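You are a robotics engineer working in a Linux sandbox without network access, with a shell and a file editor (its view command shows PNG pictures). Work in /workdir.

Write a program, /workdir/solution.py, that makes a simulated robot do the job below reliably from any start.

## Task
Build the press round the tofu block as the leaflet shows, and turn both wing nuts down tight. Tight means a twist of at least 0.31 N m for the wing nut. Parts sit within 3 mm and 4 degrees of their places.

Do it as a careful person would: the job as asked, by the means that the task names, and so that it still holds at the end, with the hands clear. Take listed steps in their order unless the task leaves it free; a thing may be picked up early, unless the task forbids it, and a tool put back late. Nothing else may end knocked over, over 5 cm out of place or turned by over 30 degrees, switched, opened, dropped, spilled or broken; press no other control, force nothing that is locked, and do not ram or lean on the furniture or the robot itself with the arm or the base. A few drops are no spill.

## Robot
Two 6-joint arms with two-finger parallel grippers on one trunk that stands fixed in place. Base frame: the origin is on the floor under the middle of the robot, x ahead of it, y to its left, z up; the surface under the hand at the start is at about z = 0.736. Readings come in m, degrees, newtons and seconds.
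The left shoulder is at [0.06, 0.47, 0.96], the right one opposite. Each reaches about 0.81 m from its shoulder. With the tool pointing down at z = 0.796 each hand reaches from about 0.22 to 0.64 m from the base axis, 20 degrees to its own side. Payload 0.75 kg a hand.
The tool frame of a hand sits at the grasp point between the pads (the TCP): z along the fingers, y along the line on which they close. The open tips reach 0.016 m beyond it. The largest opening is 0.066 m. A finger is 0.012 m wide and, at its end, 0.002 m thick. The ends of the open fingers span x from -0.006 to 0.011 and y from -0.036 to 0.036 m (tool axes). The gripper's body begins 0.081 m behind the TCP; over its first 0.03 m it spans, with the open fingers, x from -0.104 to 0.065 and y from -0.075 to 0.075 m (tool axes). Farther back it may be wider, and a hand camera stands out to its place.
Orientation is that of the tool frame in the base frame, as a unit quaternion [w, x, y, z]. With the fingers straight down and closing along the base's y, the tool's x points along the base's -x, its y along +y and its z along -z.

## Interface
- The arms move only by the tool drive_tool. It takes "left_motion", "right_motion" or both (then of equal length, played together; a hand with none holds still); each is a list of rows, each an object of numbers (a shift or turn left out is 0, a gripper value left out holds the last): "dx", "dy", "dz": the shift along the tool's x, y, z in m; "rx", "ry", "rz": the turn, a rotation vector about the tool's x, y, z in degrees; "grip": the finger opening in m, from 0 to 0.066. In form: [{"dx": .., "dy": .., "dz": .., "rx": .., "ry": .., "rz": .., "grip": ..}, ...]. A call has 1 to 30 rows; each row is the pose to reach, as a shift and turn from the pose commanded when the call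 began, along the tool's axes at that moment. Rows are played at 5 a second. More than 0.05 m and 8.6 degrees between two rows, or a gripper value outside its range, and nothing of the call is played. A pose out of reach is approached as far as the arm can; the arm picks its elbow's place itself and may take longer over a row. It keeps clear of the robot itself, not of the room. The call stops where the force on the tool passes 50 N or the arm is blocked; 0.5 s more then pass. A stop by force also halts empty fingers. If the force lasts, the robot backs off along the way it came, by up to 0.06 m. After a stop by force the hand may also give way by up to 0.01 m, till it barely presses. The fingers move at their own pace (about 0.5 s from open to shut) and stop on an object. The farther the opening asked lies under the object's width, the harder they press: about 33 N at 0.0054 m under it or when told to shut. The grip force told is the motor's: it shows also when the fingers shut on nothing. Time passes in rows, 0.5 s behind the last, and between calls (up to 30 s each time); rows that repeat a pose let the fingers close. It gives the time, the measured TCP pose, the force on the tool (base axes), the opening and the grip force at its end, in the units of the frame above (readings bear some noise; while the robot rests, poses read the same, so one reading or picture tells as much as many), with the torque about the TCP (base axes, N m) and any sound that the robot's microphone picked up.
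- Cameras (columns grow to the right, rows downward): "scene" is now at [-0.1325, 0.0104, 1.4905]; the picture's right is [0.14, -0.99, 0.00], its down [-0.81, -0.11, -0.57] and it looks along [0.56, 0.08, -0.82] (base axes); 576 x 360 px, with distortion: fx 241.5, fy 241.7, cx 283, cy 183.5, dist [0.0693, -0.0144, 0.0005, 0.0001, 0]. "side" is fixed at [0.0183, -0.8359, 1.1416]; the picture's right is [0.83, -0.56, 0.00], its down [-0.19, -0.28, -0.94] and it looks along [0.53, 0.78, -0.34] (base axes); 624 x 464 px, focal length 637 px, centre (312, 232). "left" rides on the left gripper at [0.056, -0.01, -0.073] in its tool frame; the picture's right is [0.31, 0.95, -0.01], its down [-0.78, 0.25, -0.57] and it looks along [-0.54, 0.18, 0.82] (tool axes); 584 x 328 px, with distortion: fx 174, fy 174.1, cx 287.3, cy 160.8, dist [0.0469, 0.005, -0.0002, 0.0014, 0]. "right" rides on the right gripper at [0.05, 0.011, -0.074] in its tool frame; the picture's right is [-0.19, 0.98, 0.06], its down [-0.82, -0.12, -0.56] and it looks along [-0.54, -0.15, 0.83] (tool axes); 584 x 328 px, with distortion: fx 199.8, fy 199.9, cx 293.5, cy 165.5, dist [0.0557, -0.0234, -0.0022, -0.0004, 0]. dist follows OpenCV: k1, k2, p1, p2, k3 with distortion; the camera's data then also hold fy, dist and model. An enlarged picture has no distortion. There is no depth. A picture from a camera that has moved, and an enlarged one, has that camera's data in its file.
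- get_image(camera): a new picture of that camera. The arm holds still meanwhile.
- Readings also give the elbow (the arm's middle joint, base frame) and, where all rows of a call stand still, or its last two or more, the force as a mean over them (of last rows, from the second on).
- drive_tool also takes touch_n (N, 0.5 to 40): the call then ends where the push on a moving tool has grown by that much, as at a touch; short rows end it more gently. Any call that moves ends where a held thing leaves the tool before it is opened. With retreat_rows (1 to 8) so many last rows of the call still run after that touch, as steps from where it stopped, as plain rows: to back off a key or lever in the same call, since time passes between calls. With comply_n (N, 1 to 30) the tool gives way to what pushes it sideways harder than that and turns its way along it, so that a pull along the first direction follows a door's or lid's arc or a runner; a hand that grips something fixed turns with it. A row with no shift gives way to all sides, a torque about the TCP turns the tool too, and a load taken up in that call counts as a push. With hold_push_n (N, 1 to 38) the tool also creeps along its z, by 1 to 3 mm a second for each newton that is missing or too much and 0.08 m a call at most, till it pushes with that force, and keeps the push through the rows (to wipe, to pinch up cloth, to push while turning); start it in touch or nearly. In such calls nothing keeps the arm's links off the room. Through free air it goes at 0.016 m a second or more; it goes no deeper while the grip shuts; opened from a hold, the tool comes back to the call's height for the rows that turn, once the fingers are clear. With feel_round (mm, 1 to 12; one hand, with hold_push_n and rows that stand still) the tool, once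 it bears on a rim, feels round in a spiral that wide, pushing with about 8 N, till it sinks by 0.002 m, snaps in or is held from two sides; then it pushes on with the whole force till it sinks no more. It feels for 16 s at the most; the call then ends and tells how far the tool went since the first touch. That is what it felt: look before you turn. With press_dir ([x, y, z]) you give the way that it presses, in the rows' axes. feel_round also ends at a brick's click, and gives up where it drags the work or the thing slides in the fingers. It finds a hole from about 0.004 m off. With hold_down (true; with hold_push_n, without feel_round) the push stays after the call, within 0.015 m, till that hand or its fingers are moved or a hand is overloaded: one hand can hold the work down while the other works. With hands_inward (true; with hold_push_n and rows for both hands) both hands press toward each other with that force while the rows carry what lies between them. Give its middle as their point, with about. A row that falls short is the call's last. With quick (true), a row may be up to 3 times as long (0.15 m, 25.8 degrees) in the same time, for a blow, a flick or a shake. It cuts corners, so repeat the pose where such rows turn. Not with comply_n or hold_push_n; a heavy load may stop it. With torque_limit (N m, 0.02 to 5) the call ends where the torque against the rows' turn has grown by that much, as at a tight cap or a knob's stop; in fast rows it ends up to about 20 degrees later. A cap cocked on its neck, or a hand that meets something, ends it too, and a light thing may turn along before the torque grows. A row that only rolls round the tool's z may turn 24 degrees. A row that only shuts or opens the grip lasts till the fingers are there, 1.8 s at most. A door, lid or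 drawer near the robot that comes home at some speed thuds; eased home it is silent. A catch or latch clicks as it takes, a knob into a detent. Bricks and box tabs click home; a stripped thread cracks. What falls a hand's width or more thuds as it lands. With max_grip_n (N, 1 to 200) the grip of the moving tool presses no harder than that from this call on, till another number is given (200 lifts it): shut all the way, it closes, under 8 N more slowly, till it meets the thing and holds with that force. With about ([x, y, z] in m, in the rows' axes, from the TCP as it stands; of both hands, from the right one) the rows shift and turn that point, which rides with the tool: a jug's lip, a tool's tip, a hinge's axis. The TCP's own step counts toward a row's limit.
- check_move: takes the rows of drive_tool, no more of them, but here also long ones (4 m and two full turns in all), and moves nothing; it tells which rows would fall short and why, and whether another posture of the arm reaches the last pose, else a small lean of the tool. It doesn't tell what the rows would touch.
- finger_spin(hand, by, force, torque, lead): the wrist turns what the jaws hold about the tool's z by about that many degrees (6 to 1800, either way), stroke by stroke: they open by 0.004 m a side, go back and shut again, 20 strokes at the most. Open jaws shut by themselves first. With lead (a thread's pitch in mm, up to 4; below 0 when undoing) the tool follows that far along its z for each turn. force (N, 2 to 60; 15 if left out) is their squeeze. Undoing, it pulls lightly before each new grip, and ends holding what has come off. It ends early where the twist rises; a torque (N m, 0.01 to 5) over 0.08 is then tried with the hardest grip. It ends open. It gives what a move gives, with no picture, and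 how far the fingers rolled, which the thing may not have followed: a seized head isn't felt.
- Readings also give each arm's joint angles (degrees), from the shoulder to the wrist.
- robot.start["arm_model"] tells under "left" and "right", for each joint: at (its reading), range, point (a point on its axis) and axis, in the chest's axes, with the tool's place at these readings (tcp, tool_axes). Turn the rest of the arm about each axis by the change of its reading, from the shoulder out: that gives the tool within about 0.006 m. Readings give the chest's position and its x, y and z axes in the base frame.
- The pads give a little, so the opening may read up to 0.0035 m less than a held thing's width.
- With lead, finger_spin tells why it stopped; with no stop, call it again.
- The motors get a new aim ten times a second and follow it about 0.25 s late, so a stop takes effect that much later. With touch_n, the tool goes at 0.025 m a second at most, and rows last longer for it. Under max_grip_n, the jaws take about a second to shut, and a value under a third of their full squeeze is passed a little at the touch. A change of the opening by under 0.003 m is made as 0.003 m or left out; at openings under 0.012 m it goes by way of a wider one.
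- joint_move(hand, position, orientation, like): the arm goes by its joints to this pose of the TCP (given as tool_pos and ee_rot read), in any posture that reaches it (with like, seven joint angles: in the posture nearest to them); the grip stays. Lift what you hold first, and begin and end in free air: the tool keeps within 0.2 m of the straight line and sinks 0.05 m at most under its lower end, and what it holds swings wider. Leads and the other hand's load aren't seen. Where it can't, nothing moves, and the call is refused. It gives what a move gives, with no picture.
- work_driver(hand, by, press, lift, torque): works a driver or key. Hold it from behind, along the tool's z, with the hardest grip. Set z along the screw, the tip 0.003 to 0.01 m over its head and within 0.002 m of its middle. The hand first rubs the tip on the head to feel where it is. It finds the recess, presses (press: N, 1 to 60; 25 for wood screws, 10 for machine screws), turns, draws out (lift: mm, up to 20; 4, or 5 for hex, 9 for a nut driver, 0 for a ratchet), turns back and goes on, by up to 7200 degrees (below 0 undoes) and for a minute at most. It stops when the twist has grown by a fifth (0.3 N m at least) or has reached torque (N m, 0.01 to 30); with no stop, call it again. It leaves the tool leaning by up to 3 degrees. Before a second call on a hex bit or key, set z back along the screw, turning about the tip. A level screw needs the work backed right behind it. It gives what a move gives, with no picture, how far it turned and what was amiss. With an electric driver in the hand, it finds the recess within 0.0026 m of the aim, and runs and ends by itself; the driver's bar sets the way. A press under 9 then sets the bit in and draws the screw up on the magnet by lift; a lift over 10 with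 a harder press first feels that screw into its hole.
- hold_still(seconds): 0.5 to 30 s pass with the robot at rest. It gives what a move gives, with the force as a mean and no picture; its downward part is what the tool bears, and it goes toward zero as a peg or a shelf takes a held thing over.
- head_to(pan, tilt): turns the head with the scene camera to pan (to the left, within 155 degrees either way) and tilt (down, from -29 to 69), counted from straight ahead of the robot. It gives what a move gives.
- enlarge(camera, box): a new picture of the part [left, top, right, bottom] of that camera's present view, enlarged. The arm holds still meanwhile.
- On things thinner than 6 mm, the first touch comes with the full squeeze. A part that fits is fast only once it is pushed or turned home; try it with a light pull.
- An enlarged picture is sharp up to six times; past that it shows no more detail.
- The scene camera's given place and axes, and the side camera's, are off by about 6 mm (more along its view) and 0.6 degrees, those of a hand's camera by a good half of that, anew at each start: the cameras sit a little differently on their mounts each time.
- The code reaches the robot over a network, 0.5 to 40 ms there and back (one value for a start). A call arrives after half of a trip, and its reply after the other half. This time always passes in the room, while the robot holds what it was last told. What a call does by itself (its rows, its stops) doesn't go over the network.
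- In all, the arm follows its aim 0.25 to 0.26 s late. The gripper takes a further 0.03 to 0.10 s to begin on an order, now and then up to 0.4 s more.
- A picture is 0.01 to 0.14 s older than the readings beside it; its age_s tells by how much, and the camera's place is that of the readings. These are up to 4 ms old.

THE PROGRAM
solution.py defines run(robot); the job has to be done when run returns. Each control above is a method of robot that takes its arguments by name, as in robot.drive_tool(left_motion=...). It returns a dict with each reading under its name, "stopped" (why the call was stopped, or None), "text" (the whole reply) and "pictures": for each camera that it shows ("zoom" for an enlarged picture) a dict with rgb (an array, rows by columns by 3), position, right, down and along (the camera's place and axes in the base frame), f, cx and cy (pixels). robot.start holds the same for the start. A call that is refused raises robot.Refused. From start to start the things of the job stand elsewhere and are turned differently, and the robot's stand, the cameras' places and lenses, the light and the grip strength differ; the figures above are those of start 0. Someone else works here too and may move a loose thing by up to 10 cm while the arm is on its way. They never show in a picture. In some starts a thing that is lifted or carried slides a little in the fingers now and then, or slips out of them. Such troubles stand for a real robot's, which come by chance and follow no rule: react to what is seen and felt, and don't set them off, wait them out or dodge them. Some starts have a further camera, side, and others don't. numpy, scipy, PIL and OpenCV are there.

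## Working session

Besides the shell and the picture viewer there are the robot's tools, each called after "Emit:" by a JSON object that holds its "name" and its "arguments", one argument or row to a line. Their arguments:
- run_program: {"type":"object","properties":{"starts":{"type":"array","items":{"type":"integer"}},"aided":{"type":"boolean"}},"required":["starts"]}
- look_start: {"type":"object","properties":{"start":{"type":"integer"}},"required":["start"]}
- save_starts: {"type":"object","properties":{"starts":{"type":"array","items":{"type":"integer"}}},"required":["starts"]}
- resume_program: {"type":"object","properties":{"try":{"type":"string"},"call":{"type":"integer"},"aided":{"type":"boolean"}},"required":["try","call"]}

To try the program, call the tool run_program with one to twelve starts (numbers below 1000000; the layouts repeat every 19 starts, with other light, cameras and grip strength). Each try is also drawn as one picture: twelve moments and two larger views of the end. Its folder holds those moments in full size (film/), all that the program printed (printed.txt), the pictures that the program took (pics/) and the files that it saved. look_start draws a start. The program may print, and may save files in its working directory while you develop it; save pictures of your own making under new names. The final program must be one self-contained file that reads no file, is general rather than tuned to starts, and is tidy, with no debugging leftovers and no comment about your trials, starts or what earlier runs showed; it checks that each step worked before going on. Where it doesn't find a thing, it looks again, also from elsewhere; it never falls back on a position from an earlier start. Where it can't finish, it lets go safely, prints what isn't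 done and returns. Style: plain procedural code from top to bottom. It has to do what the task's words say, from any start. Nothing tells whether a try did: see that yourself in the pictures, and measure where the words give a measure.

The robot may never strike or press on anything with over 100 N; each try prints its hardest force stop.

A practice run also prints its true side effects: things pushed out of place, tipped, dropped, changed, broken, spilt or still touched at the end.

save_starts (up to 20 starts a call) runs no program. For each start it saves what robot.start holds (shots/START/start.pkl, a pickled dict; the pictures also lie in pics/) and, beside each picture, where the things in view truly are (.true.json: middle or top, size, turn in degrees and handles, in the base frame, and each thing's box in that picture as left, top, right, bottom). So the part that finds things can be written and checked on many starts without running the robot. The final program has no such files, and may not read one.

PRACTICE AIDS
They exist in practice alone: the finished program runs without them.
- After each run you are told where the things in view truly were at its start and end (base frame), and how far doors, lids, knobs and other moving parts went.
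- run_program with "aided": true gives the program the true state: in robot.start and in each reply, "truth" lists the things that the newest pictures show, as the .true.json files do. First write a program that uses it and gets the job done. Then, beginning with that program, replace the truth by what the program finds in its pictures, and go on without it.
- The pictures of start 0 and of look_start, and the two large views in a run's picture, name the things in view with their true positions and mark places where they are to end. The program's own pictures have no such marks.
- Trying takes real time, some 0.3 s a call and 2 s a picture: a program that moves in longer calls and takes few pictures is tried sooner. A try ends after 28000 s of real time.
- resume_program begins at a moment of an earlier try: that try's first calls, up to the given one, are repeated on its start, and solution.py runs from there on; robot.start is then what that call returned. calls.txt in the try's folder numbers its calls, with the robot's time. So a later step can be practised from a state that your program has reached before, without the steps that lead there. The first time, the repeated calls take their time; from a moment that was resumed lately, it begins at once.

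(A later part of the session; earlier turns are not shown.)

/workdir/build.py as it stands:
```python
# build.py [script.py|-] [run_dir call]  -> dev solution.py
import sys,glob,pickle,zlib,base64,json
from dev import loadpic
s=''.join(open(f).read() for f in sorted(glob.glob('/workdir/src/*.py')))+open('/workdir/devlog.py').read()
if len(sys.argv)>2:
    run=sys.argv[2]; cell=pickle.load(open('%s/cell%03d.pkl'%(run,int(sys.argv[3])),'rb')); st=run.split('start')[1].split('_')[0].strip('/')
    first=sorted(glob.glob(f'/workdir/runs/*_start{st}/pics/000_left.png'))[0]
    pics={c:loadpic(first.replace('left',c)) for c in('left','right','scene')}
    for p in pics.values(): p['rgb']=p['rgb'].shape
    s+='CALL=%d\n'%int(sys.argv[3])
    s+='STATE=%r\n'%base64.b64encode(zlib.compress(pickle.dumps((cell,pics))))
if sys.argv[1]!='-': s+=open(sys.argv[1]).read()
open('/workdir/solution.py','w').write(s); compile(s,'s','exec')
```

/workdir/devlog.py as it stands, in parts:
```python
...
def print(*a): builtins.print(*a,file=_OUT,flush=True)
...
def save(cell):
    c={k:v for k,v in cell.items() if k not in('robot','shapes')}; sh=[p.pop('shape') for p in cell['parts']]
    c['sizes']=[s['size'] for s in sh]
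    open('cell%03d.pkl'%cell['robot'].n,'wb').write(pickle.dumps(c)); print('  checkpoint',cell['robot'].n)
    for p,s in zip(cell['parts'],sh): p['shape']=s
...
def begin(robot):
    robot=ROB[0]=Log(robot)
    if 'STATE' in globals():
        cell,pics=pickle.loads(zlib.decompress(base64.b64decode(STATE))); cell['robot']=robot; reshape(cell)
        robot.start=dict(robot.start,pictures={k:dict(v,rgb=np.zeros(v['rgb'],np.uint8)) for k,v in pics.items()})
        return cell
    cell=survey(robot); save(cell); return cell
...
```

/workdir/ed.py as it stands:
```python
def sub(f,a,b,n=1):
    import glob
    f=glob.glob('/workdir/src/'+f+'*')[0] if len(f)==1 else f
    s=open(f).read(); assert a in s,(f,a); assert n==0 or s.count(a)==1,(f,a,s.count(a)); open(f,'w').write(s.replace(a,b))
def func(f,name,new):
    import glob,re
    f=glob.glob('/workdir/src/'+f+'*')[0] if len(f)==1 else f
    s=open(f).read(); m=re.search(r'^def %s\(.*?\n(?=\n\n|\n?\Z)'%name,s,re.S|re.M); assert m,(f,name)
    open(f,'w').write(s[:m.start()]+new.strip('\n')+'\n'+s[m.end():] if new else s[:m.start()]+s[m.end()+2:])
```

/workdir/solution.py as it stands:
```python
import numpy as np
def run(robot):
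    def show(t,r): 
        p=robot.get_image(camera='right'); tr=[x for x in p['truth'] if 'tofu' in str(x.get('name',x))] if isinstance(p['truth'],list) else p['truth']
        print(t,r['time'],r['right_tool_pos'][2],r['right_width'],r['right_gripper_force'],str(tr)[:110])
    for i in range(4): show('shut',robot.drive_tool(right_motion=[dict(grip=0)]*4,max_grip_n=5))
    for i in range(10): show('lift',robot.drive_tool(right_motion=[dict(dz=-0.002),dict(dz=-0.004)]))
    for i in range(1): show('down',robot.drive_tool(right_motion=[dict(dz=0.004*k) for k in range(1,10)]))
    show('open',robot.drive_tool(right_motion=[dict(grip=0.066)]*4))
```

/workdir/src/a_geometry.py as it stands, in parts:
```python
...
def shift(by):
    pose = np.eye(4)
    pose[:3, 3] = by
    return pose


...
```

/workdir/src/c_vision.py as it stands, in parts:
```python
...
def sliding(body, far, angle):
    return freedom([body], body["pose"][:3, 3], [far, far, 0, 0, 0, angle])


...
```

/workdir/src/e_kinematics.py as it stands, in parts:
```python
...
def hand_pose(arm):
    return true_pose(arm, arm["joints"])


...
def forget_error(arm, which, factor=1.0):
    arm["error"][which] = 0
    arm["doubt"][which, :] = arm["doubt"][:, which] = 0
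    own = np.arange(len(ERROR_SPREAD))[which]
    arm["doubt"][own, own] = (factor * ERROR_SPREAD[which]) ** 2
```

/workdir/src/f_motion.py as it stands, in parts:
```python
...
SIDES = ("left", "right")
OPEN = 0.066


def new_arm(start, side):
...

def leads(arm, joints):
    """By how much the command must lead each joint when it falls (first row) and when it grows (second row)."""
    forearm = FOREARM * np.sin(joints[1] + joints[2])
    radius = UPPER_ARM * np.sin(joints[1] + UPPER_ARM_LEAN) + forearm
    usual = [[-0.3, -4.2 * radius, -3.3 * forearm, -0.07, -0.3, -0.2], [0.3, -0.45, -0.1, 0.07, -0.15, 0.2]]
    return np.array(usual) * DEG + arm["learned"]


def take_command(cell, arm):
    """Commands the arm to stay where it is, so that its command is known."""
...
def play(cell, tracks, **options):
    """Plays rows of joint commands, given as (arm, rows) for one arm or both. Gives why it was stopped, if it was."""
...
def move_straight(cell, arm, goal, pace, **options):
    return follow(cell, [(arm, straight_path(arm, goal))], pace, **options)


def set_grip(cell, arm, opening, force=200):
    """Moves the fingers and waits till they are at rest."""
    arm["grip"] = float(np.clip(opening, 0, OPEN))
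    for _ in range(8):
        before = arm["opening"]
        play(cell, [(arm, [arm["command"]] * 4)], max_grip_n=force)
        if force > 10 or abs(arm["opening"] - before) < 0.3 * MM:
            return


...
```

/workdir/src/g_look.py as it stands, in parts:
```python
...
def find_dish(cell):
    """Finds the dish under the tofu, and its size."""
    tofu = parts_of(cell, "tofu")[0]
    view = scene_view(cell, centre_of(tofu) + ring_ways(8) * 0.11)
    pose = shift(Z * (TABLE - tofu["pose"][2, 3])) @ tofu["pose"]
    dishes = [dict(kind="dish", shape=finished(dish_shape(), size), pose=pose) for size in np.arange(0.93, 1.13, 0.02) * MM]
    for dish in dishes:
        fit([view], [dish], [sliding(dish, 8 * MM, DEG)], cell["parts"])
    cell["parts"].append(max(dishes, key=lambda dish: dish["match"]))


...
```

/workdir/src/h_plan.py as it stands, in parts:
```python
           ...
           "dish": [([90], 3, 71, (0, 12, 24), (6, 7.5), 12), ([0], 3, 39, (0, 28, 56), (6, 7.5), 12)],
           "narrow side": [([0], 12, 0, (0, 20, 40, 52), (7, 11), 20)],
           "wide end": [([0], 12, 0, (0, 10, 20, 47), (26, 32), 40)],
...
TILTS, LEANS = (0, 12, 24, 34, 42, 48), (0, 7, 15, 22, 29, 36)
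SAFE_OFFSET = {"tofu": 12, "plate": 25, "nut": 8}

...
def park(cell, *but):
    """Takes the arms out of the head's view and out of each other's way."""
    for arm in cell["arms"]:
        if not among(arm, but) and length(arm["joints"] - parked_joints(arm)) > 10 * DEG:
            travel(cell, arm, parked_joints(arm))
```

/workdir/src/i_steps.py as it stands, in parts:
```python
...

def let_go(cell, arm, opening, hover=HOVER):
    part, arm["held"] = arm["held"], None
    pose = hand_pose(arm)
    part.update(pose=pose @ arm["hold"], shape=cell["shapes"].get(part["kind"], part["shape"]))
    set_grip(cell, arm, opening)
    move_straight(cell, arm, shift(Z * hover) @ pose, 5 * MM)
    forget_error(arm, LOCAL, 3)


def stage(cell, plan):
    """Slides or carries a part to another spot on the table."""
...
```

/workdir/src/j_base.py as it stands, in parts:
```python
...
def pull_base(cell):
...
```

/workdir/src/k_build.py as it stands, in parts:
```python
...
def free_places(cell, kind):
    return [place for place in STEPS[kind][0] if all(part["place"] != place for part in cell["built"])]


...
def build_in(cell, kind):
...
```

Emit:
{"name": "resume_program", "arguments": {
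  "try": "016_start0",
  "call": 73,
  "aided": true
}}

```text
start 0: the program ran to its end; ended at 203 s after 32 calls; force stops 0; side effects: the hand isn't clear of tp tofu; picture: runs/017_start0/film.png
truly, at the start (base frame, m): press base middle [0.459, -0.061, 0.808], turned -88.0 degrees; tofu block middle [0.627, -0.06, 0.761], turned 99.0 degrees; narrow side board middle [0.411, 0.181, 0.747], turned -97.0 degrees; narrow side board middle [0.48, 0.214, 0.747], turned -110.0 degrees; wide end board middle [0.433, -0.247, 0.757], turned 7.0 degrees; wide end board middle [0.39, -0.29, 0.757], turned -25.0 degrees; wide side board middle [0.57, 0.168, 0.757], turned -94.0 degrees; wide side board middle [0.616, 0.169, 0.757], turned -90.0 degrees; narrow end board middle [0.426, -0.342, 0.747], turned 5.0 degrees; narrow end board middle [0.474, -0.399, 0.747], turned -6.0 degrees; pressing plate middle [0.624, -0.236, 0.754], turned -63.0 degrees; cross bar middle [0.69, 0.232, 0.746], turned -107.0 degrees; press collar middle [0.517, 0.362, 0.742], turned -59.0 degrees; press collar middle [0.544, 0.313, 0.742], turned -84.0 degrees; wing nut middle [0.487, -0.465, 0.747], turned -88.0 degrees; wing nut middle [0.627, -0.422, 0.747], turned -55.0 degrees
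truly, at the end (base frame, m): press base middle [0.352, -0.043, 0.808], turned -89.0 degrees; tofu block middle [0.539, -0.104, 0.761], turned 85.0 degrees; narrow side board middle [0.411, 0.181, 0.747], turned -97.0 degrees; narrow side board middle [0.48, 0.214, 0.747], turned -110.0 degrees; wide end board middle [0.433, -0.247, 0.757], turned 7.0 degrees; wide end board middle [0.39, -0.29, 0.757], turned -25.0 degrees; wide side board middle [0.57, 0.168, 0.757], turned -94.0 degrees; wide side board middle [0.616, 0.169, 0.757], turned -90.0 degrees; narrow end board middle [0.426, -0.342, 0.747], turned 5.0 degrees; narrow end board middle [0.474, -0.399, 0.747], turned -6.0 degrees; pressing plate middle [0.624, -0.236, 0.754], turned -63.0 degrees; cross bar middle [0.69, 0.232, 0.746], turned -107.0 degrees; press collar middle [0.517, 0.362, 0.742], turned -59.0 degrees; press collar middle [0.544, 0.313, 0.742], turned -84.0 degrees; wing nut middle [0.487, -0.465, 0.747], turned -88.0 degrees; wing nut middle [0.627, -0.422, 0.747], turned -55.0 degrees
shut 182.7 0.765 0.0507 3.4 [{'name': 'tofu block', 'centre': [0.539, -0.095, 0.761], 'size': [0.118, 0.052, 0.041], 'yaw': 86.0, 'tilt': 
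shut 184.1 0.7649 0.0507 3.5 [{'name': 'tofu block', 'centre': [0.539, -0.095, 0.761], 'size': [0.118, 0.052, 0.041], 'yaw': 86.0, 'tilt': 
shut 185.5 0.7648 0.0507 3.5 [{'name': 'tofu block', 'centre': [0.539, -0.095, 0.761], 'size': [0.118, 0.052, 0.041], 'yaw': 86.0, 'tilt': 
shut 187.8 0.7651 0.045 3.3 [{'name': 'tofu block', 'centre': [0.538, -0.096, 0.761], 'size': [0.118, 0.052, 0.041], 'yaw': 86.0, 'tilt': 
lift 188.7 0.765 0.0447 4.4 [{'name': 'tofu block', 'centre': [0.539, -0.096, 0.761], 'size': [0.118, 0.052, 0.041], 'yaw': 86.0, 'tilt': 
lift 189.7 0.765 0.0447 4.5 [{'name': 'tofu block', 'centre': [0.539, -0.096, 0.761], 'size': [0.118, 0.052, 0.041], 'yaw': 86.0, 'tilt': 
lift 190.7 0.765 0.0447 4.8 [{'name': 'tofu block', 'centre': [0.536, -0.098, 0.761], 'size': [0.118, 0.052, 0.041], 'yaw': 86.0, 'tilt': 
lift 191.7 0.7657 0.0447 4.8 [{'name': 'tofu block', 'centre': [0.535, -0.1, 0.761], 'size': [0.118, 0.052, 0.041], 'yaw': 86.0, 'tilt': 1,
lift 192.7 0.7656 0.0447 5.2 [{'name': 'tofu block', 'centre': [0.534, -0.101, 0.761], 'size': [0.118, 0.052, 0.041], 'yaw': 86.0, 'tilt': 
lift 193.7 0.7662 0.0447 4.9 [{'name': 'tofu block', 'centre': [0.533, -0.104, 0.762], 'size': [0.118, 0.052, 0.041], 'yaw': 86.0, 'tilt': 
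lift 194.7 0.7699 0.0447 4.8 [{'name': 'tofu block', 'centre': [0.533, -0.104, 0.766], 'size': [0.118, 0.052, 0.041], 'yaw': 86.0, 'tilt': 
lift 195.6 0.7735 0.0447 4.6 [{'name': 'tofu block', 'centre': [0.533, -0.104, 0.769], 'size': [0.118, 0.052, 0.041], 'yaw': 86.0, 'tilt': 
lift 196.7 0.7782 0.0447 5.4 [{'name': 'tofu block', 'centre': [0.534, -0.107, 0.774], 'size': [0.118, 0.052, 0.041], 'yaw': 86.0, 'tilt': 
lift 197.7 0.7794 0.0447 5.0 [{'name': 'tofu block', 'centre': [0.532, -0.108, 0.775], 'size': [0.118, 0.052, 0.041], 'yaw': 86.0, 'tilt': 
down 200.1 0.7658 0.0447 5.0 [{'name': 'tofu block', 'centre': [0.539, -0.104, 0.761], 'size': [0.118, 0.052, 0.041], 'yaw': 85.0, 'tilt': 
open 202.5 0.7658 0.0657 0.0 [{'name': 'tofu block', 'centre': [0.539, -0.104, 0.761], 'size': [0.118, 0.052, 0.041], 'yaw': 85.0, 'tilt':
```

```bash
cd /workdir
python3 - <<'E'
from ed import *
func('f','leads','''
def leads(arm, joints):
    """By how much the command must lead each joint when it falls (first row) and when it grows (second row)."""
    forearm = FOREARM * np.sin(joints[1] + joints[2])
    radius = UPPER_ARM * np.sin(joints[1] + UPPER_ARM_LEAN) + forearm
    usual = [[-0.3, -4.2 * radius, -3.3 * forearm, -0.07, -0.3, -0.2], [0.3, -0.45, -0.1, 0.07, -0.15, 0.2]]
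    weight = WEIGHTS.get(arm["held"]["kind"], 0) if arm["held"] else 0
    return (usual - 0.4 * weight * np.r_[0, radius, forearm, 0, 0, 0]) * DEG + arm["learned"]
''')
sub('f','OPEN = 0.066\n','OPEN = 0.066\nWEIGHTS = {"tofu": 2.5, "plate": 0.8, "bar": 0.8, "wide side": 0.5, "wide end": 0.3, "narrow side": 0.25}\n')
func('f','set_grip','''
def set_grip(cell, arm, opening, force=200):
    """Moves the fingers. A gentle squeeze takes some seconds to build up."""
    arm["grip"] = float(np.clip(opening, 0, OPEN))
    for _ in range(6 if force < 8 else 1):
        play(cell, [(arm, [arm["command"]] * 4)], max_grip_n=force)
        print('      grip', arm["opening"] / MM, cell["robot"].last[arm["side"] + "_gripper_force"]) if force < 8 else None
''')
sub('h','"narrow side": [([0], 12, 0, (0, 20, 40, 52), (7, 11), 20)]','"narrow side": [([0], 12, 0, (0, 20, 40, 52, 78), (7, 11), 20)]')
sub('h','SAFE_OFFSET = {"tofu": 12, "plate": 25, "nut": 8}','SAFE_OFFSET = {"tofu": 12, "plate": 25, "nut": 8, "narrow side": 70}')
func('i','let_go','''
def let_go(cell, arm, opening, hover=HOVER):
    """Opens the fingers and draws them off along their faces."""
    part, arm["held"] = arm["held"], None
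    pose = hand_pose(arm)
    part.update(pose=pose @ arm["hold"], shape=cell["shapes"].get(part["kind"], part["shape"]))
    set_grip(cell, arm, opening)
    move_straight(cell, arm, shift(hover * (Z - pose[2, 1] * pose[:3, 1])) @ pose, 5 * MM)
    forget_error(arm, LOCAL, 3)
''')
sub('g','sliding(dish, 8 * MM, DEG)','sliding(dish, 8 * MM, 5 * DEG)')
E
cat > /tmp/s.py <<'E'
def run(robot):
    cell=begin(robot)
    if 'STATE' not in globals(): pull_base(cell); park(cell); save(cell)
    for kind in list(STEPS)[:8]:
        while free_places(cell,kind):
            t0=time.time(); build_in(cell,kind); print('   took %.0f'%(time.time()-t0)); save(cell)
    park(cell)
E
python3 build.py /tmp/s.py runs/016_start0 96; cat t13.py | head -30
```

```text
from sim import *
import glob
def loadcell(run,n):
    c=pickle.load(open('%s/cell%03d.pkl'%(run,n),'rb')); resize(c,c['size']); return c
def dishvar(L,W,H,size):
    shape = new_shape()
    add_solid(shape, box_corners((-L+3, -W+3, 0), (L-3, W-3, DISH_FLOOR)), BLUE)
    for out, along, far, half in ((X, Y, L, W-10), (-X, Y, L, W-10), (Y, X, W, L-10), (-Y, X, W, L-10)):
        a, b = out * far + along * half, out * far - along * half
        add_line(shape, a + H * Z, b + H * Z, out, Z, 1.0, BLUE)
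        add_line(shape, a - 2 * out, b - 2 * out, out, -Z, 1.0, BLUE, 0.5)
        add_line(shape, a + H * Z - 3 * out, b + H * Z - 3 * out, -out, Z, 0.5, BLUE, 0.5)
        add_solid(shape, box_corners(b - 3 * out - 5 * along, a + 5 * along + H * Z), BLUE)
    return finished(shape,size)
if __name__=='__main__':
  ims=[]
  for run in ['runs/009_start21','runs/009_start24','runs/009_start4','runs/009_start8','runs/007_start1','runs/007_start3']:
    L,P=pics(run); T=[r['truth'] for n,k,r in L if n=='enlarge'][0]
    SC=np.mean([t['size'][0]/n for t in T for k,n in(('press base',.244),('wide side board',.170),('wide end board',.106),('pressing plate',.119)) if t['name']==k]); z=T[0]['foot_top_z'][0]
    ps=[loadpic(f) for cam,n,f,r,i in P if n=='enlarge']; grey=table_grey(ps[0],z)
    sv=[make_view(p,grey,camera_pose(p)) for p in ps[1:]]
    sh=part_shapes(SC*MM); tofu=search(sv[1:2],sh['tofu'],[shift(Z*(z+.004))],WORK_AREA,[])[0]; fit(sv[1:2],[tofu],[freedom([tofu],tofu['pose'][:3,3],[.003,.003,.003,0,0,.02])])
    res=[]
    for l in [74]:
        for w in [41]:
            d=dict(shape=dishvar(l,w,8,MM),pose=shift(-Z*.004)@tofu['pose']); fit(sv[1:2],[d],[sliding(d,8*MM,DEG)],[tofu]); res.append((d['match'],l,w,d))
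    res.sort(key=lambda r:-r[0]); print(run,round(SC,3),T[1]['size'],[(round(r[0],2),r[1],r[2]) for r in res[:4]],(carry_points(inverse(res[0][3]['pose']),tofu['pose'][:3,3])/MM).round())
    im=overlay(globals(),sv[1],[res[0][3]],[tofu],4); c=(project(sv[1],tofu['pose'][:3,3])[0]*4).astype(int); ims.append(im[c[1]-170:c[1]+130,c[0]-290:c[0]+290])
  montage(ims,2,'/tmp/m.png')
```

Emit:
{"name": "resume_program", "arguments": {
  "try": "016_start0",
  "call": 96
}}

```text
start 0: the program ran to its end; ended at 1430 s after 773 calls; force stops 0; side effects: none; picture: runs/018_start0/film.png
truly, at the start (base frame, m): press base middle [0.459, -0.061, 0.808], turned -88.0 degrees; tofu block middle [0.627, -0.06, 0.761], turned 99.0 degrees; narrow side board middle [0.411, 0.181, 0.747], turned -97.0 degrees; narrow side board middle [0.48, 0.214, 0.747], turned -110.0 degrees; wide end board middle [0.433, -0.247, 0.757], turned 7.0 degrees; wide end board middle [0.39, -0.29, 0.757], turned -25.0 degrees; wide side board middle [0.57, 0.168, 0.757], turned -94.0 degrees; wide side board middle [0.616, 0.169, 0.757], turned -90.0 degrees; narrow end board middle [0.426, -0.342, 0.747], turned 5.0 degrees; narrow end board middle [0.474, -0.399, 0.747], turned -6.0 degrees; pressing plate middle [0.624, -0.236, 0.754], turned -63.0 degrees; cross bar middle [0.69, 0.232, 0.746], turned -107.0 degrees; press collar middle [0.517, 0.362, 0.742], turned -59.0 degrees; press collar middle [0.544, 0.313, 0.742], turned -84.0 degrees; wing nut middle [0.487, -0.465, 0.747], turned -88.0 degrees; wing nut middle [0.627, -0.422, 0.747], turned -55.0 degrees
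truly, at the end (base frame, m): press base middle [0.352, -0.043, 0.808], turned -89.0 degrees; tofu block middle [0.357, -0.041, 0.784], turned 91.0 degrees; narrow side board middle [0.389, -0.042, 0.769], turned -89.0 degrees; narrow side board middle [0.316, -0.043, 0.769], turned 91.0 degrees; wide end board middle [0.353, -0.112, 0.78], turned -179.0 degrees; wide end board middle [0.351, 0.027, 0.78], turned -179.0 degrees; wide side board middle [0.389, -0.042, 0.8], turned -89.0 degrees; wide side board middle [0.316, -0.043, 0.8], turned -89.0 degrees; narrow end board middle [0.351, 0.027, 0.811], turned -179.0 degrees; narrow end board middle [0.353, -0.112, 0.811], turned -179.0 degrees; pressing plate middle [0.352, -0.043, 0.822], turned 91.0 degrees; cross bar middle [0.352, -0.044, 0.849], turned -90.0 degrees; press collar middle [0.35, 0.063, 0.863], turned 113.0 degrees; press collar middle [0.353, -0.15, 0.863], turned 176.0 degrees; wing nut middle [0.487, -0.465, 0.747], turned -88.0 degrees; wing nut middle [0.627, -0.422, 0.747], turned -55.0 degrees
```

```bash
cd /workdir && grep -E "PLAN|PLACED|took|down|aim|STOP|check" runs/018_start0/out.txt | cut -c1-170 | head -90
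```

```text
PLAN narrow side 1.4 left at [ 0.  0. 11.] tilt 0 lean 0 w12 o38 
   aim (0, 35, 22, 0) [  0.    0.5   2.4   0.   35.9 176.4] 1.1946272341078588
   down [-0.3  0.1 -0.   0.  -0.5 -0.3]
   PLACED narrow side [-1.6  0.3  0.7  0.2 -1.  -0.3]
   took 56
  checkpoint 130
PLAN narrow side 1.6 left at [80.  0.  7.] tilt 0 lean 0 w12 o38 
   aim (0, -35, 22, 0) [ 0.  -0.2  1.6 15.   0.   0. ] 0.3443287588728263
   down [ 1.2 -0.4  0.4 -0.2 -0.2  0.2]
   PLACED narrow side [ 2.9 -0.5  0.3  0.1 -0.5 -1.1]
   took 41
  checkpoint 164
PLAN wide end 1.1 right at [48.  0. 27.] tilt 0 lean 0 w12 o38 
   aim (-67, 0, 22, 90) [0. 0. 0. 0. 0. 0.] 0.0
   PLACED wide end [ 1.3  4.9  4.5  2.3 -0.6 -1.3]
   took 189
  checkpoint 269
PLAN wide end 1.1 right at [-48.   0.  27.] tilt 0 lean 0 w12 o28 
   aim (67, 0, 22, 90) [  0.   0.   0.   0.   0. 180.] 0.06937598550210099
   down [ 0.6  1.7  3.1  1.6 -0.5  0.1]
   down [ 0.4  2.2  0.7  0.8 -0.8  0.2]
   PLACED wide end [ 1.7 10.1 -0.1  0.2 -0.7 -1.5]
   took 94
  checkpoint 335
PLAN wide side 0.3 left at [ 0.  0. 31.] tilt -12 lean 0 w12 o38 
   aim (0, -35, 42, 0) [0. 0. 0. 0. 0. 0.] 0.6682579398787692
   down [ 1.  -0.9  2.  -1.2 -0.1  0.5]
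   down [-1.3 -1.3  2.7 -0.9  2.1 -0. ]
   down [ 0.6 -2.9  2.7 -1.6  0.4  0.1]
   down [ 0.4 -3.1  2.3 -1.4 -0.4  0.4]
   PLACED wide side [ 0.3  1.   2.5 -1.6 -0.5 -1.1]
   took 203
  checkpoint 458
PLAN wide side 0.8 left at [ 0.  0. 31.] tilt -24 lean 0 w12 o38 
   aim (0, 35, 42, 0) [0. 0. 0. 0. 0. 0.] 0.6325956790385909
   down [-0.3 -0.9  0.6  0.1 -0.1  0.2]
   PLACED wide side [ 0.1  1.7  0.5 -0.5 -0.4 -1.2]
   took 65
  checkpoint 502
PLAN narrow end 0.8 right at [ 0.  0. 11.] tilt -34 lean 0 w12 o38 
   aim (67, 0, 62, 90) [0. 0. 0. 0. 0. 0.] 0.45530811457128095
   down [ 1.  -0.2  2.2 -1.3  2.3  1. ]
   down [ 0.4 -0.4  1.8 -2.   0.9  0.5]
   down [-0.3 -0.7  0.9 -3.9 -1.3  0.1]
   PLACED narrow end [ 1.5  0.7  0.2 -2.5 -1.   0.4]
   took 191
  checkpoint 603
PLAN narrow end 0.6 right at [ 0.  0. 11.] tilt 34 lean 0 w12 o38 
   aim (-67, 0, 62, 90) [  0.   0.   0.   0.   0. 180.] 0.12493216957318513
   down [ 1.6 -0.4  1.9 -1.9  2.5  1. ]
   down [-0.  -0.3  0.9 -2.2  0.9  0.8]
   PLACED narrow end [ 0.6 -0.1  0.4 -1.   1.3  0.6]
   took 98
  checkpoint 664
PLAN plate 1.1 right at [ 0.  0. 23.] tilt -12 lean -7 w25 o41 
   aim (0, 0, 66, 0) [  0.   0.   0.   0.   0. 180.] 0.0
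   down [-2.  -0.9  2.8  0.3  5.2  0. ]
   down [-0.1 -0.1  0.4  0.3  0.3  0.2]
   PLACED plate [0.3 0.  0.3 0.2 0.1 0. ]
   took 120
  checkpoint 730
PLAN bar 9.3 left at [-21.   0.  12.] tilt -34 lean -22 w29 o45 (np.True_, array([-85.9,  45.6,   0. ,   0. ,   0. ,   0. ]))
PLAN bar 0.1 left at [0. 0. 5.] tilt -12 lean -0 w29 o55 
   aim (0, 0, 100, 0) [0. 0. 0. 0. 0. 0.] 0.04099638628539472
   down [ 0.4  0.  -0.6  0.1 -0.6  0. ]
   PLACED bar [ 0.7  0.   0.4 -0.  -1.4 -0.1]
   took 67
  checkpoint 784
PLAN collar 0.3 left at [0. 0. 4.] tilt 0 lean 0 w22 o48 
   aim (103, 0, 118, 0) [  0.   0.   0.   0.   0. 180.] 0.44225836395963203
   down [ 1.  -0.2  0.8  0.3 -2.  -0.3]
   PLACED collar [ 0.1 -0.7  0.2 -0.4 -3.   0.1]
   took 48
  checkpoint 823
PLAN collar 1.4 left at [0. 0. 6.] tilt 25 lean -23 w22 o48 
   aim (-103, 0, 118, 0) [  0.   0.   0.  -0.  -0. -90.] 2.000950655111742
   down [-0.5  0.  -2.2  0.6  0.3  0.4]
   PLACED collar [-0.9  0.4  2.8  0.2  0.9  0.1]
   took 69
  checkpoint 867
```

View /workdir/runs/018_start0/film.png

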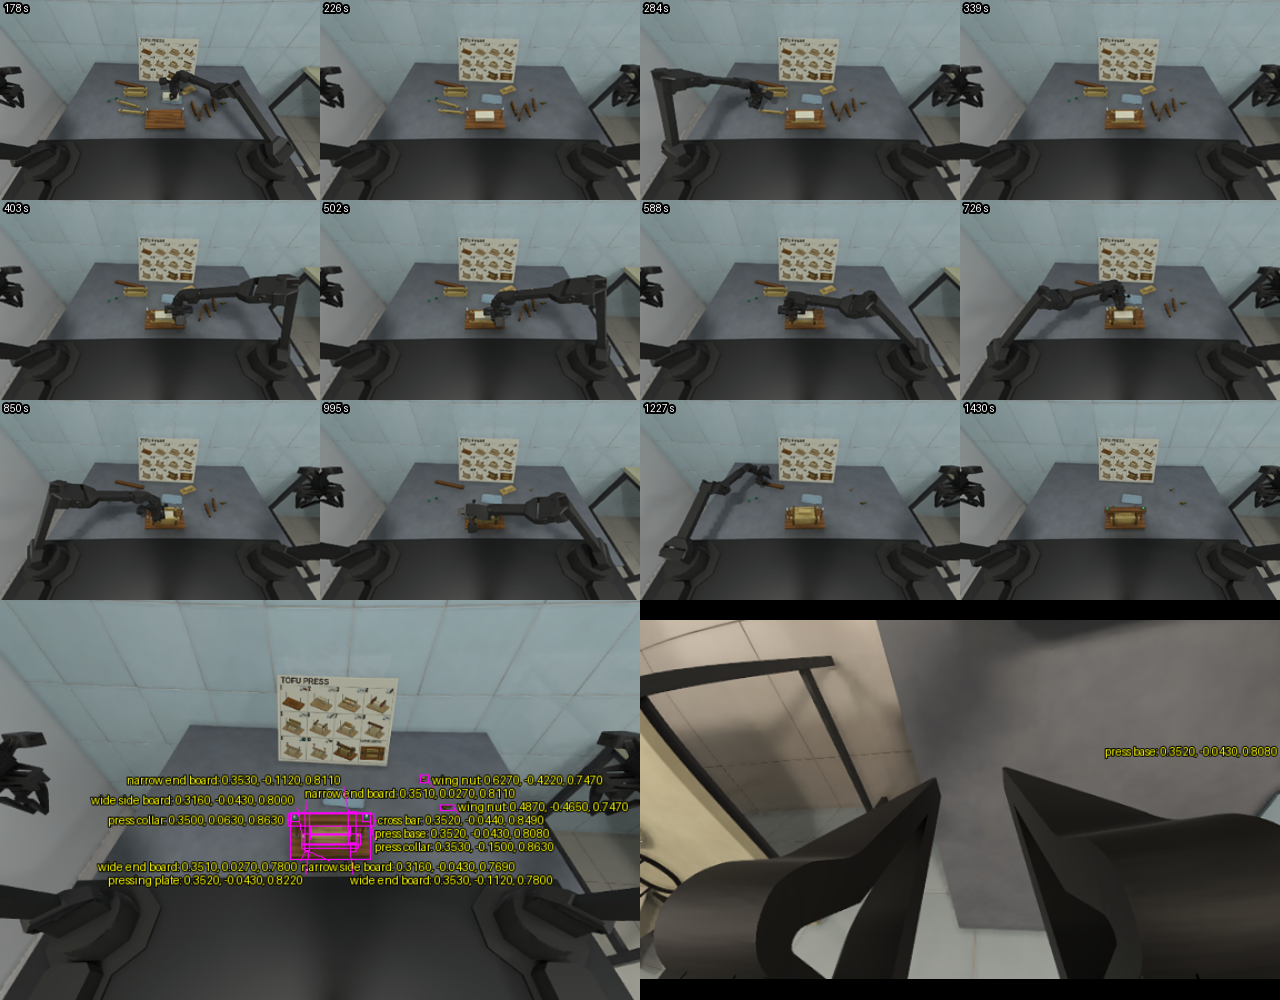

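```bash
cd /workdir && awk '/checkpoint 458/,/checkpoint 603/' runs/018_start0/out.txt | cut -c1-150 | head -120
```

```text
  checkpoint 458
PLAN wide side 0.8 left at [ 0.  0. 31.] tilt -24 lean 0 w12 o38 
  [461] look wide side m 0.96/264 views 0.91 0.98 hand [ 0.   0.8  0.1  0.1 -0.  -0. ] moved [-0.2  0.2  0.   0.   0.   0.3]
   pick miss [ 0.2 -0.   1.9  0.1 -0.4  0.1] opening 11.7 of 12.376216279172791
  [468] look wide side m 0.97/244 views 0.97 0.98 hand [-0.1  0.3 -0.1 -0.   0.   0. ] moved [-1.2  0.4  0.1  0.1 -1.2 -0. ]
   aim (0, 35, 42, 0) [0. 0. 0. 0. 0. 0.] 0.6325956790385909
  [472] look wide side m 0.96/211 views 0.93 0.97 hand [-0.2  0.1  0.1  0.  -0.  -0. ] moved [-0.3 -0.2 -4.9 -0.1  2.9 -0.3]
      line [-0.4  2.4 -0.2  0.   0.4  0.1] 2.6
      line [-1.3  1.2 -1.5 -0.2  0.   0. ] 1.7
      line [-1.4  1.  -0.2 -0.   0.1  0.2] 2.0
      line [ 0.4 -2.2  1.6 -0.6 -0.5  0. ] 2.8
      line [ 0.4 -1.7  1.4 -0.5 -0.5  0.1] 2.3
      line [-0.4 -1.   0.6 -0.2 -0.3 -0.1] 1.2
  [480] look wide side m 0.95/195 views 0.93 0.97 hand [-0.1 -0.  -0.1  0.  -0.   0. ] moved [ 0.  -0.1 -0.3  0.1 -0.3  0.1]
      line [ 0.4  0.9  0.2  0.1 -0.  -0.1] 1.1
      lower 20.3 6 [ 0.7  0.8 18.6  0.4  0.2 -0. ]
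      lower 16.8 6 [ 0.8  0.6 18.7  0.3  0.2 -0. ]
      lower 13.3 6 [ 0.8 -0.1 14.6  0.3  0.2 -0.1]
      lower 9.8 6 [ 0.6 -0.6 12.4 -0.2 -0.1 -0.3]
      lower 6.3 6 [-0.5  1.   4.6  0.2  0.5  0. ]
      lower 2.8 6 [-0.6 -0.5  4.3 -0.1  0.3  0.1]
      lower -0.7 6 [-0.5 -1.   3.9 -0.2  0.4  0.2]
      lower -3.1 6 [ 0.  -2.5  3.1 -0.5  0.2  0.1]
      lower -3.1 5 [-0.5 -2.5  0.5 -0.3 -0.2 -0.4]
      line [-0.5 -0.8  0.8 -0.1  0.3 -0. ] 1.2
      line [-0.3 -0.7  0.8 -0.1  0.3  0.1] 1.1
      line [-0.3 -0.6  0.7 -0.1  0.4  0.1] 1.0
      line [-0.3 -0.6  0.7 -0.1  0.4  0.1] 1.0
      line [-0.3 -0.6  0.7 -0.1  0.3  0.1] 1.0
      line [-0.3 -0.6  0.7 -0.1  0.3  0.1] 1.0
  [498] look wide side m 0.93/167 views 0.85 0.97 hand [-0.   0.  -0.1 -0.  -0.  -0. ] moved [ 0.  -0.3  0.   0.2 -0.4  0.1]
   down [-0.3 -0.9  0.6  0.1 -0.1  0.2]
  [502] look wide side m 0.96/190 views 0.90 0.96 hand [-0.5 -0.8 -0.1  0.1 -0.  -0.3] moved [ 0.   0.1 -0.1 -0.6 -0.3 -0.3]
   PLACED wide side [ 0.1  1.7  0.5 -0.5 -0.4 -1.2]
   took 65
  checkpoint 502
PLAN narrow end 0.8 right at [ 0.  0. 11.] tilt -34 lean 0 w12 o38 
  [507] look narrow end m 0.97/153 views 0.95 0.99 hand [-0.   0.6  0.1  0.   0.   0. ] moved [ 0.  -0.   0.   0.   0.  -0.1]
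   pick miss [-0.5  1.3  0.8  0.   0.1  0.3] opening 11.1 of 12.376216279172791
  [514] look narrow end m 0.95/152 views 0.93 0.97 hand [ 0.3  0.3  0.3  0.  -0.   0.1] moved [-0.  -1.3  0.4 -0.2 -0.1 -0.6]
   aim (67, 0, 62, 90) [0. 0. 0. 0. 0. 0.] 0.45530811457128095
  [518] look narrow end m 0.88/103 views 0.84 0.92 hand [ 0.   0.  -0.2 -0.  -0.1  0. ] moved [ 0.2 -0.2 -0.  -0.3  0.4  0.4]
      line [ 0.4 -1.  -0.5 -0.7  0.2  0. ] 1.3
      line [ 0.3 -0.5 -1.1 -0.4  0.3 -0.1] 0.8
  [522] look narrow end m 0.93/74 views 0.82 0.92 hand [-0.1  0.  -0.1  0.  -0.1  0. ] moved [-1.   0.5 -0.6  2.3 -2.4 -0.6]
      line [-0.3  0.3  2.1  0.4 -0.  -0.4] 0.8
      lower 22.2 6 [ 1.   2.2 24.9  0.6 -0.4 -0. ]
      lower 18.7 6 [ 0.6  1.8 20.   0.1 -0.2  0.1]
      lower 15.2 6 [-0.1  0.2 14.4 -0.3  0.2 -0.6]
      lower 11.7 6 [ 0.2 -0.2 10.9 -0.1  0.3 -0.2]
      lower 8.2 6 [ 1.1 -1.1  8.5 -0.5  0.1  0.4]
      lower 4.7 6 [ 1.1 -0.6  8.5 -0.2 -0.1  0.2]
      lower 1.5 6 [ 0.3 -0.2  2.1 -0.3  0.1  0.3]
      lower -2.0 6 [ 0.2  1.2  1.8  0.1 -0.   0.2]
      lower -5.2 6 [ 0.5  1.8  1.2  0.1 -0.6  0.2]
      line [ 0.3  0.4  1.6 -0.5 -0.2  0.2] 0.6
  [535] look narrow end m 0.91/104 views 0.83 0.91 hand [-0.  -0.1  0.   0.  -0.   0. ] moved [ 1.1 -0.3  0.7 -0.9  2.6  0.8]
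   down [ 1.  -0.2  2.2 -1.3  2.3  1. ]
  [537] look narrow end m 0.89/103 views 0.82 0.91 hand [-0. -0. -0.  0. -0. -0.] moved [ 0.3 -0.   0.3 -0.4  0.8 -0.1]
      line [ 1.1 -1.1 -2.9 -0.5  0.4 -0.4] 1.9
      line [-0.7 -2.8 -2.7 -0.9  0.5 -0.1] 3.4
      line [-1.1 -0.1  0.1  0.   0.1 -0. ] 1.1
  [542] look narrow end m 0.90/103 views 0.84 0.97 hand [ 0.  0.  0.  0. -0. -0.] moved [-1.2  0.5 -1.   1.3 -3.2 -0.9]
      line [ 1.6  1.2  0.6  0.3 -0.3  0. ] 2.2
      line [ 1.2  0.9  3.3  0.4 -0.2 -0.1] 1.7
      line [0.2 0.6 0.1 0.2 0.2 0. ] 0.7
      lower 20.2 6 [-0.3  1.6 21.7  0.5  0.3 -0.2]
      lower 16.7 6 [-0.7  0.2 17.7 -0.4  0.4  0.2]
      lower 13.2 6 [ 0.2 -0.7 12.4 -0.5  0.3 -0.2]
      lower 9.7 6 [ 0.3 -1.8  8.7 -0.3 -0.  -0.1]
      lower 6.2 6 [ 0.2 -1.5  8.7 -0.2  0.1 -0.1]
      lower 2.7 6 [ 0.9 -0.7  8.8 -0.1  0.  -0.1]
      lower 2.7 5 [ 0.8  0.5  8.6  0.3 -0.2 -0.1]
      lower 2.7 4 [-0.   0.5  2.   0.6 -0.1 -0.4]
      lower -0.8 4 [ 0.1  0.7  2.   0.4 -0.2  0.1]
      lower -4.3 4 [ 0.4  1.1  1.5  0.8 -0.4 -0.3]
      line [ 0.4  0.5  1.5  0.2 -0.3  0.3] 1.0
      line [ 0.2  0.4  1.6  0.3 -0.2 -0. ] 0.6
  [559] look narrow end m 0.87/99 views 0.83 0.93 hand [-0. -0.  0.  0. -0.  0.] moved [ 0.4 -0.5  0.3 -2.3  1.1  0.6]
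   down [ 0.4 -0.4  1.8 -2.   0.9  0.5]
  [561] look narrow end m 0.88/97 views 0.83 0.93 hand [-0.  0.  0.  0. -0.  0.] moved [ 0.   0.   0.  -0.2  0.1 -0. ]
      line [-1.  -2.8 -4.3 -0.6  0.4 -0.3] 3.5
      line [-0.3 -1.  -1.4  0.2  0.1  0.1] 1.0
  [565] look narrow end m 0.90/102 views 0.85 0.94 hand [-0.  0. -0. -0. -0. -0.] moved [ 0.4 -0.   0.1  0.3  0.7  0.2]
      line [-1.4 -0.1 -0.5 -0.   0.3  0. ] 1.5
      line [-1.7 -0.6 -1.8 -0.1  0.3  0.1] 1.9
      line [-0.9 -1.  -1.  -0.1 -0.  -0.1] 1.4
      line [ 0.7 -0.5 -0.4 -0.1 -0.5  0.1] 1.1
      lower 19.7 6 [ 0.1 -1.2 21.   0.2 -0.5 -0.2]
      lower 16.2 6 [-0.4 -0.4 15.9  0.1 -0.3  0.1]
      lower 12.7 6 [-0.2  1.1 12.8  0.4 -0.4  0.4]
      lower 9.2 6 [ 0.1  1.9 10.5  0.7 -0.4  0.3]
      lower 5.7 6 [ 0.5  2.3 10.   0.8 -0.6  0.3]
      lower 3.0 6 [ 0.4  2.2  9.7  0.8 -0.9 -0.1]
      lower 3.0 5 [ 0.5  2.7  9.6  0.8 -0.9 -0.1]
      lower 3.0 4 [ 0.8  3.9  9.6  1.  -0.9 -0.5]
      lower 3.0 3 [ 0.4  4.6  9.5  0.8 -1.2  0.2]
      lower 3.0 2 [ 0.5  4.6  9.3  1.3 -1.2 -0.5]
      lower 3.0 1 [ 0.4  4.1  9.4  0.7 -1.2  0.1]
      lower 3.0 0 [ 0.5  3.9  9.   1.3 -1.1 -0.7]
  [583] look narrow end m 0.89/100 views 0.83 0.80 hand [-0.  0.  0.  0. -0. -0.] moved [ 0.2 -0.1  0.2  0.6  0.6  0.2]
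      line [-0.1 -1.   0.5  0.5 -0.1  0.4] 1.0
  [586] look narrow end m 0.95/74 views 0.85 0.89 hand [-0.  0.  0.  0. -0.  0.] moved [-0.7  0.6 -0.5  2.9 -1.4 -0.4]
      line [0.2 0.4 0.2 0.2 0.1 0. ] 0.5
      lower 20.3 6 [ 0.7  0.7 22.1  0.3 -0.1 -0.1]
      lower 16.8 6 [ 0.8  1.1 18.4 -0.1 -0.   0.4]
      lower 13.3 6 [ 1.3  0.7 14.6 -0.1  0.2  0. ]
      lower 9.8 6 [-0.4 -0.   6.2 -0.4 -0.1  0.1]
      lower 6.3 6 [-0.5 -0.9  5.2 -0.5 -0.1 -0.1]
      lower 2.8 6 [-1.3 -1.1  2.4 -0.8 -0.3  0.1]
      lower -0.7 6 [-0.7  1.   1.   0.1 -0.4  0.1]
      lower -4.2 6 [-0.7  1.1  0.9  0.1 -0.5  0.2]
      line [-0.5  0.7  0.9 -0.1 -0.5  0.3] 1.0
      line [-0.3  0.6  0.8 -0.2 -0.5  0.2] 0.8
  [599] look narrow end m 0.85/101 views 0.80 0.82 hand [-0.  0. -0. -0. -0. -0.] moved [-0.3 -0.6  0.  -3.7 -0.8 -0.1]
   down [-0.3 -0.7  0.9 -3.9 -1.3  0.1]
  [603] look narrow end m 0.90/51 views 0.79 0.79 hand [-0.2  0.2 -0.2 -0.  -0.1 -0.1] moved [ 0.1 -0.7 -0.7  1.4  0.3 -0.3]
   PLACED narrow end [ 1.5  0.7  0.2 -2.5 -1.   0.4]
   took 191
  checkpoint 603
```

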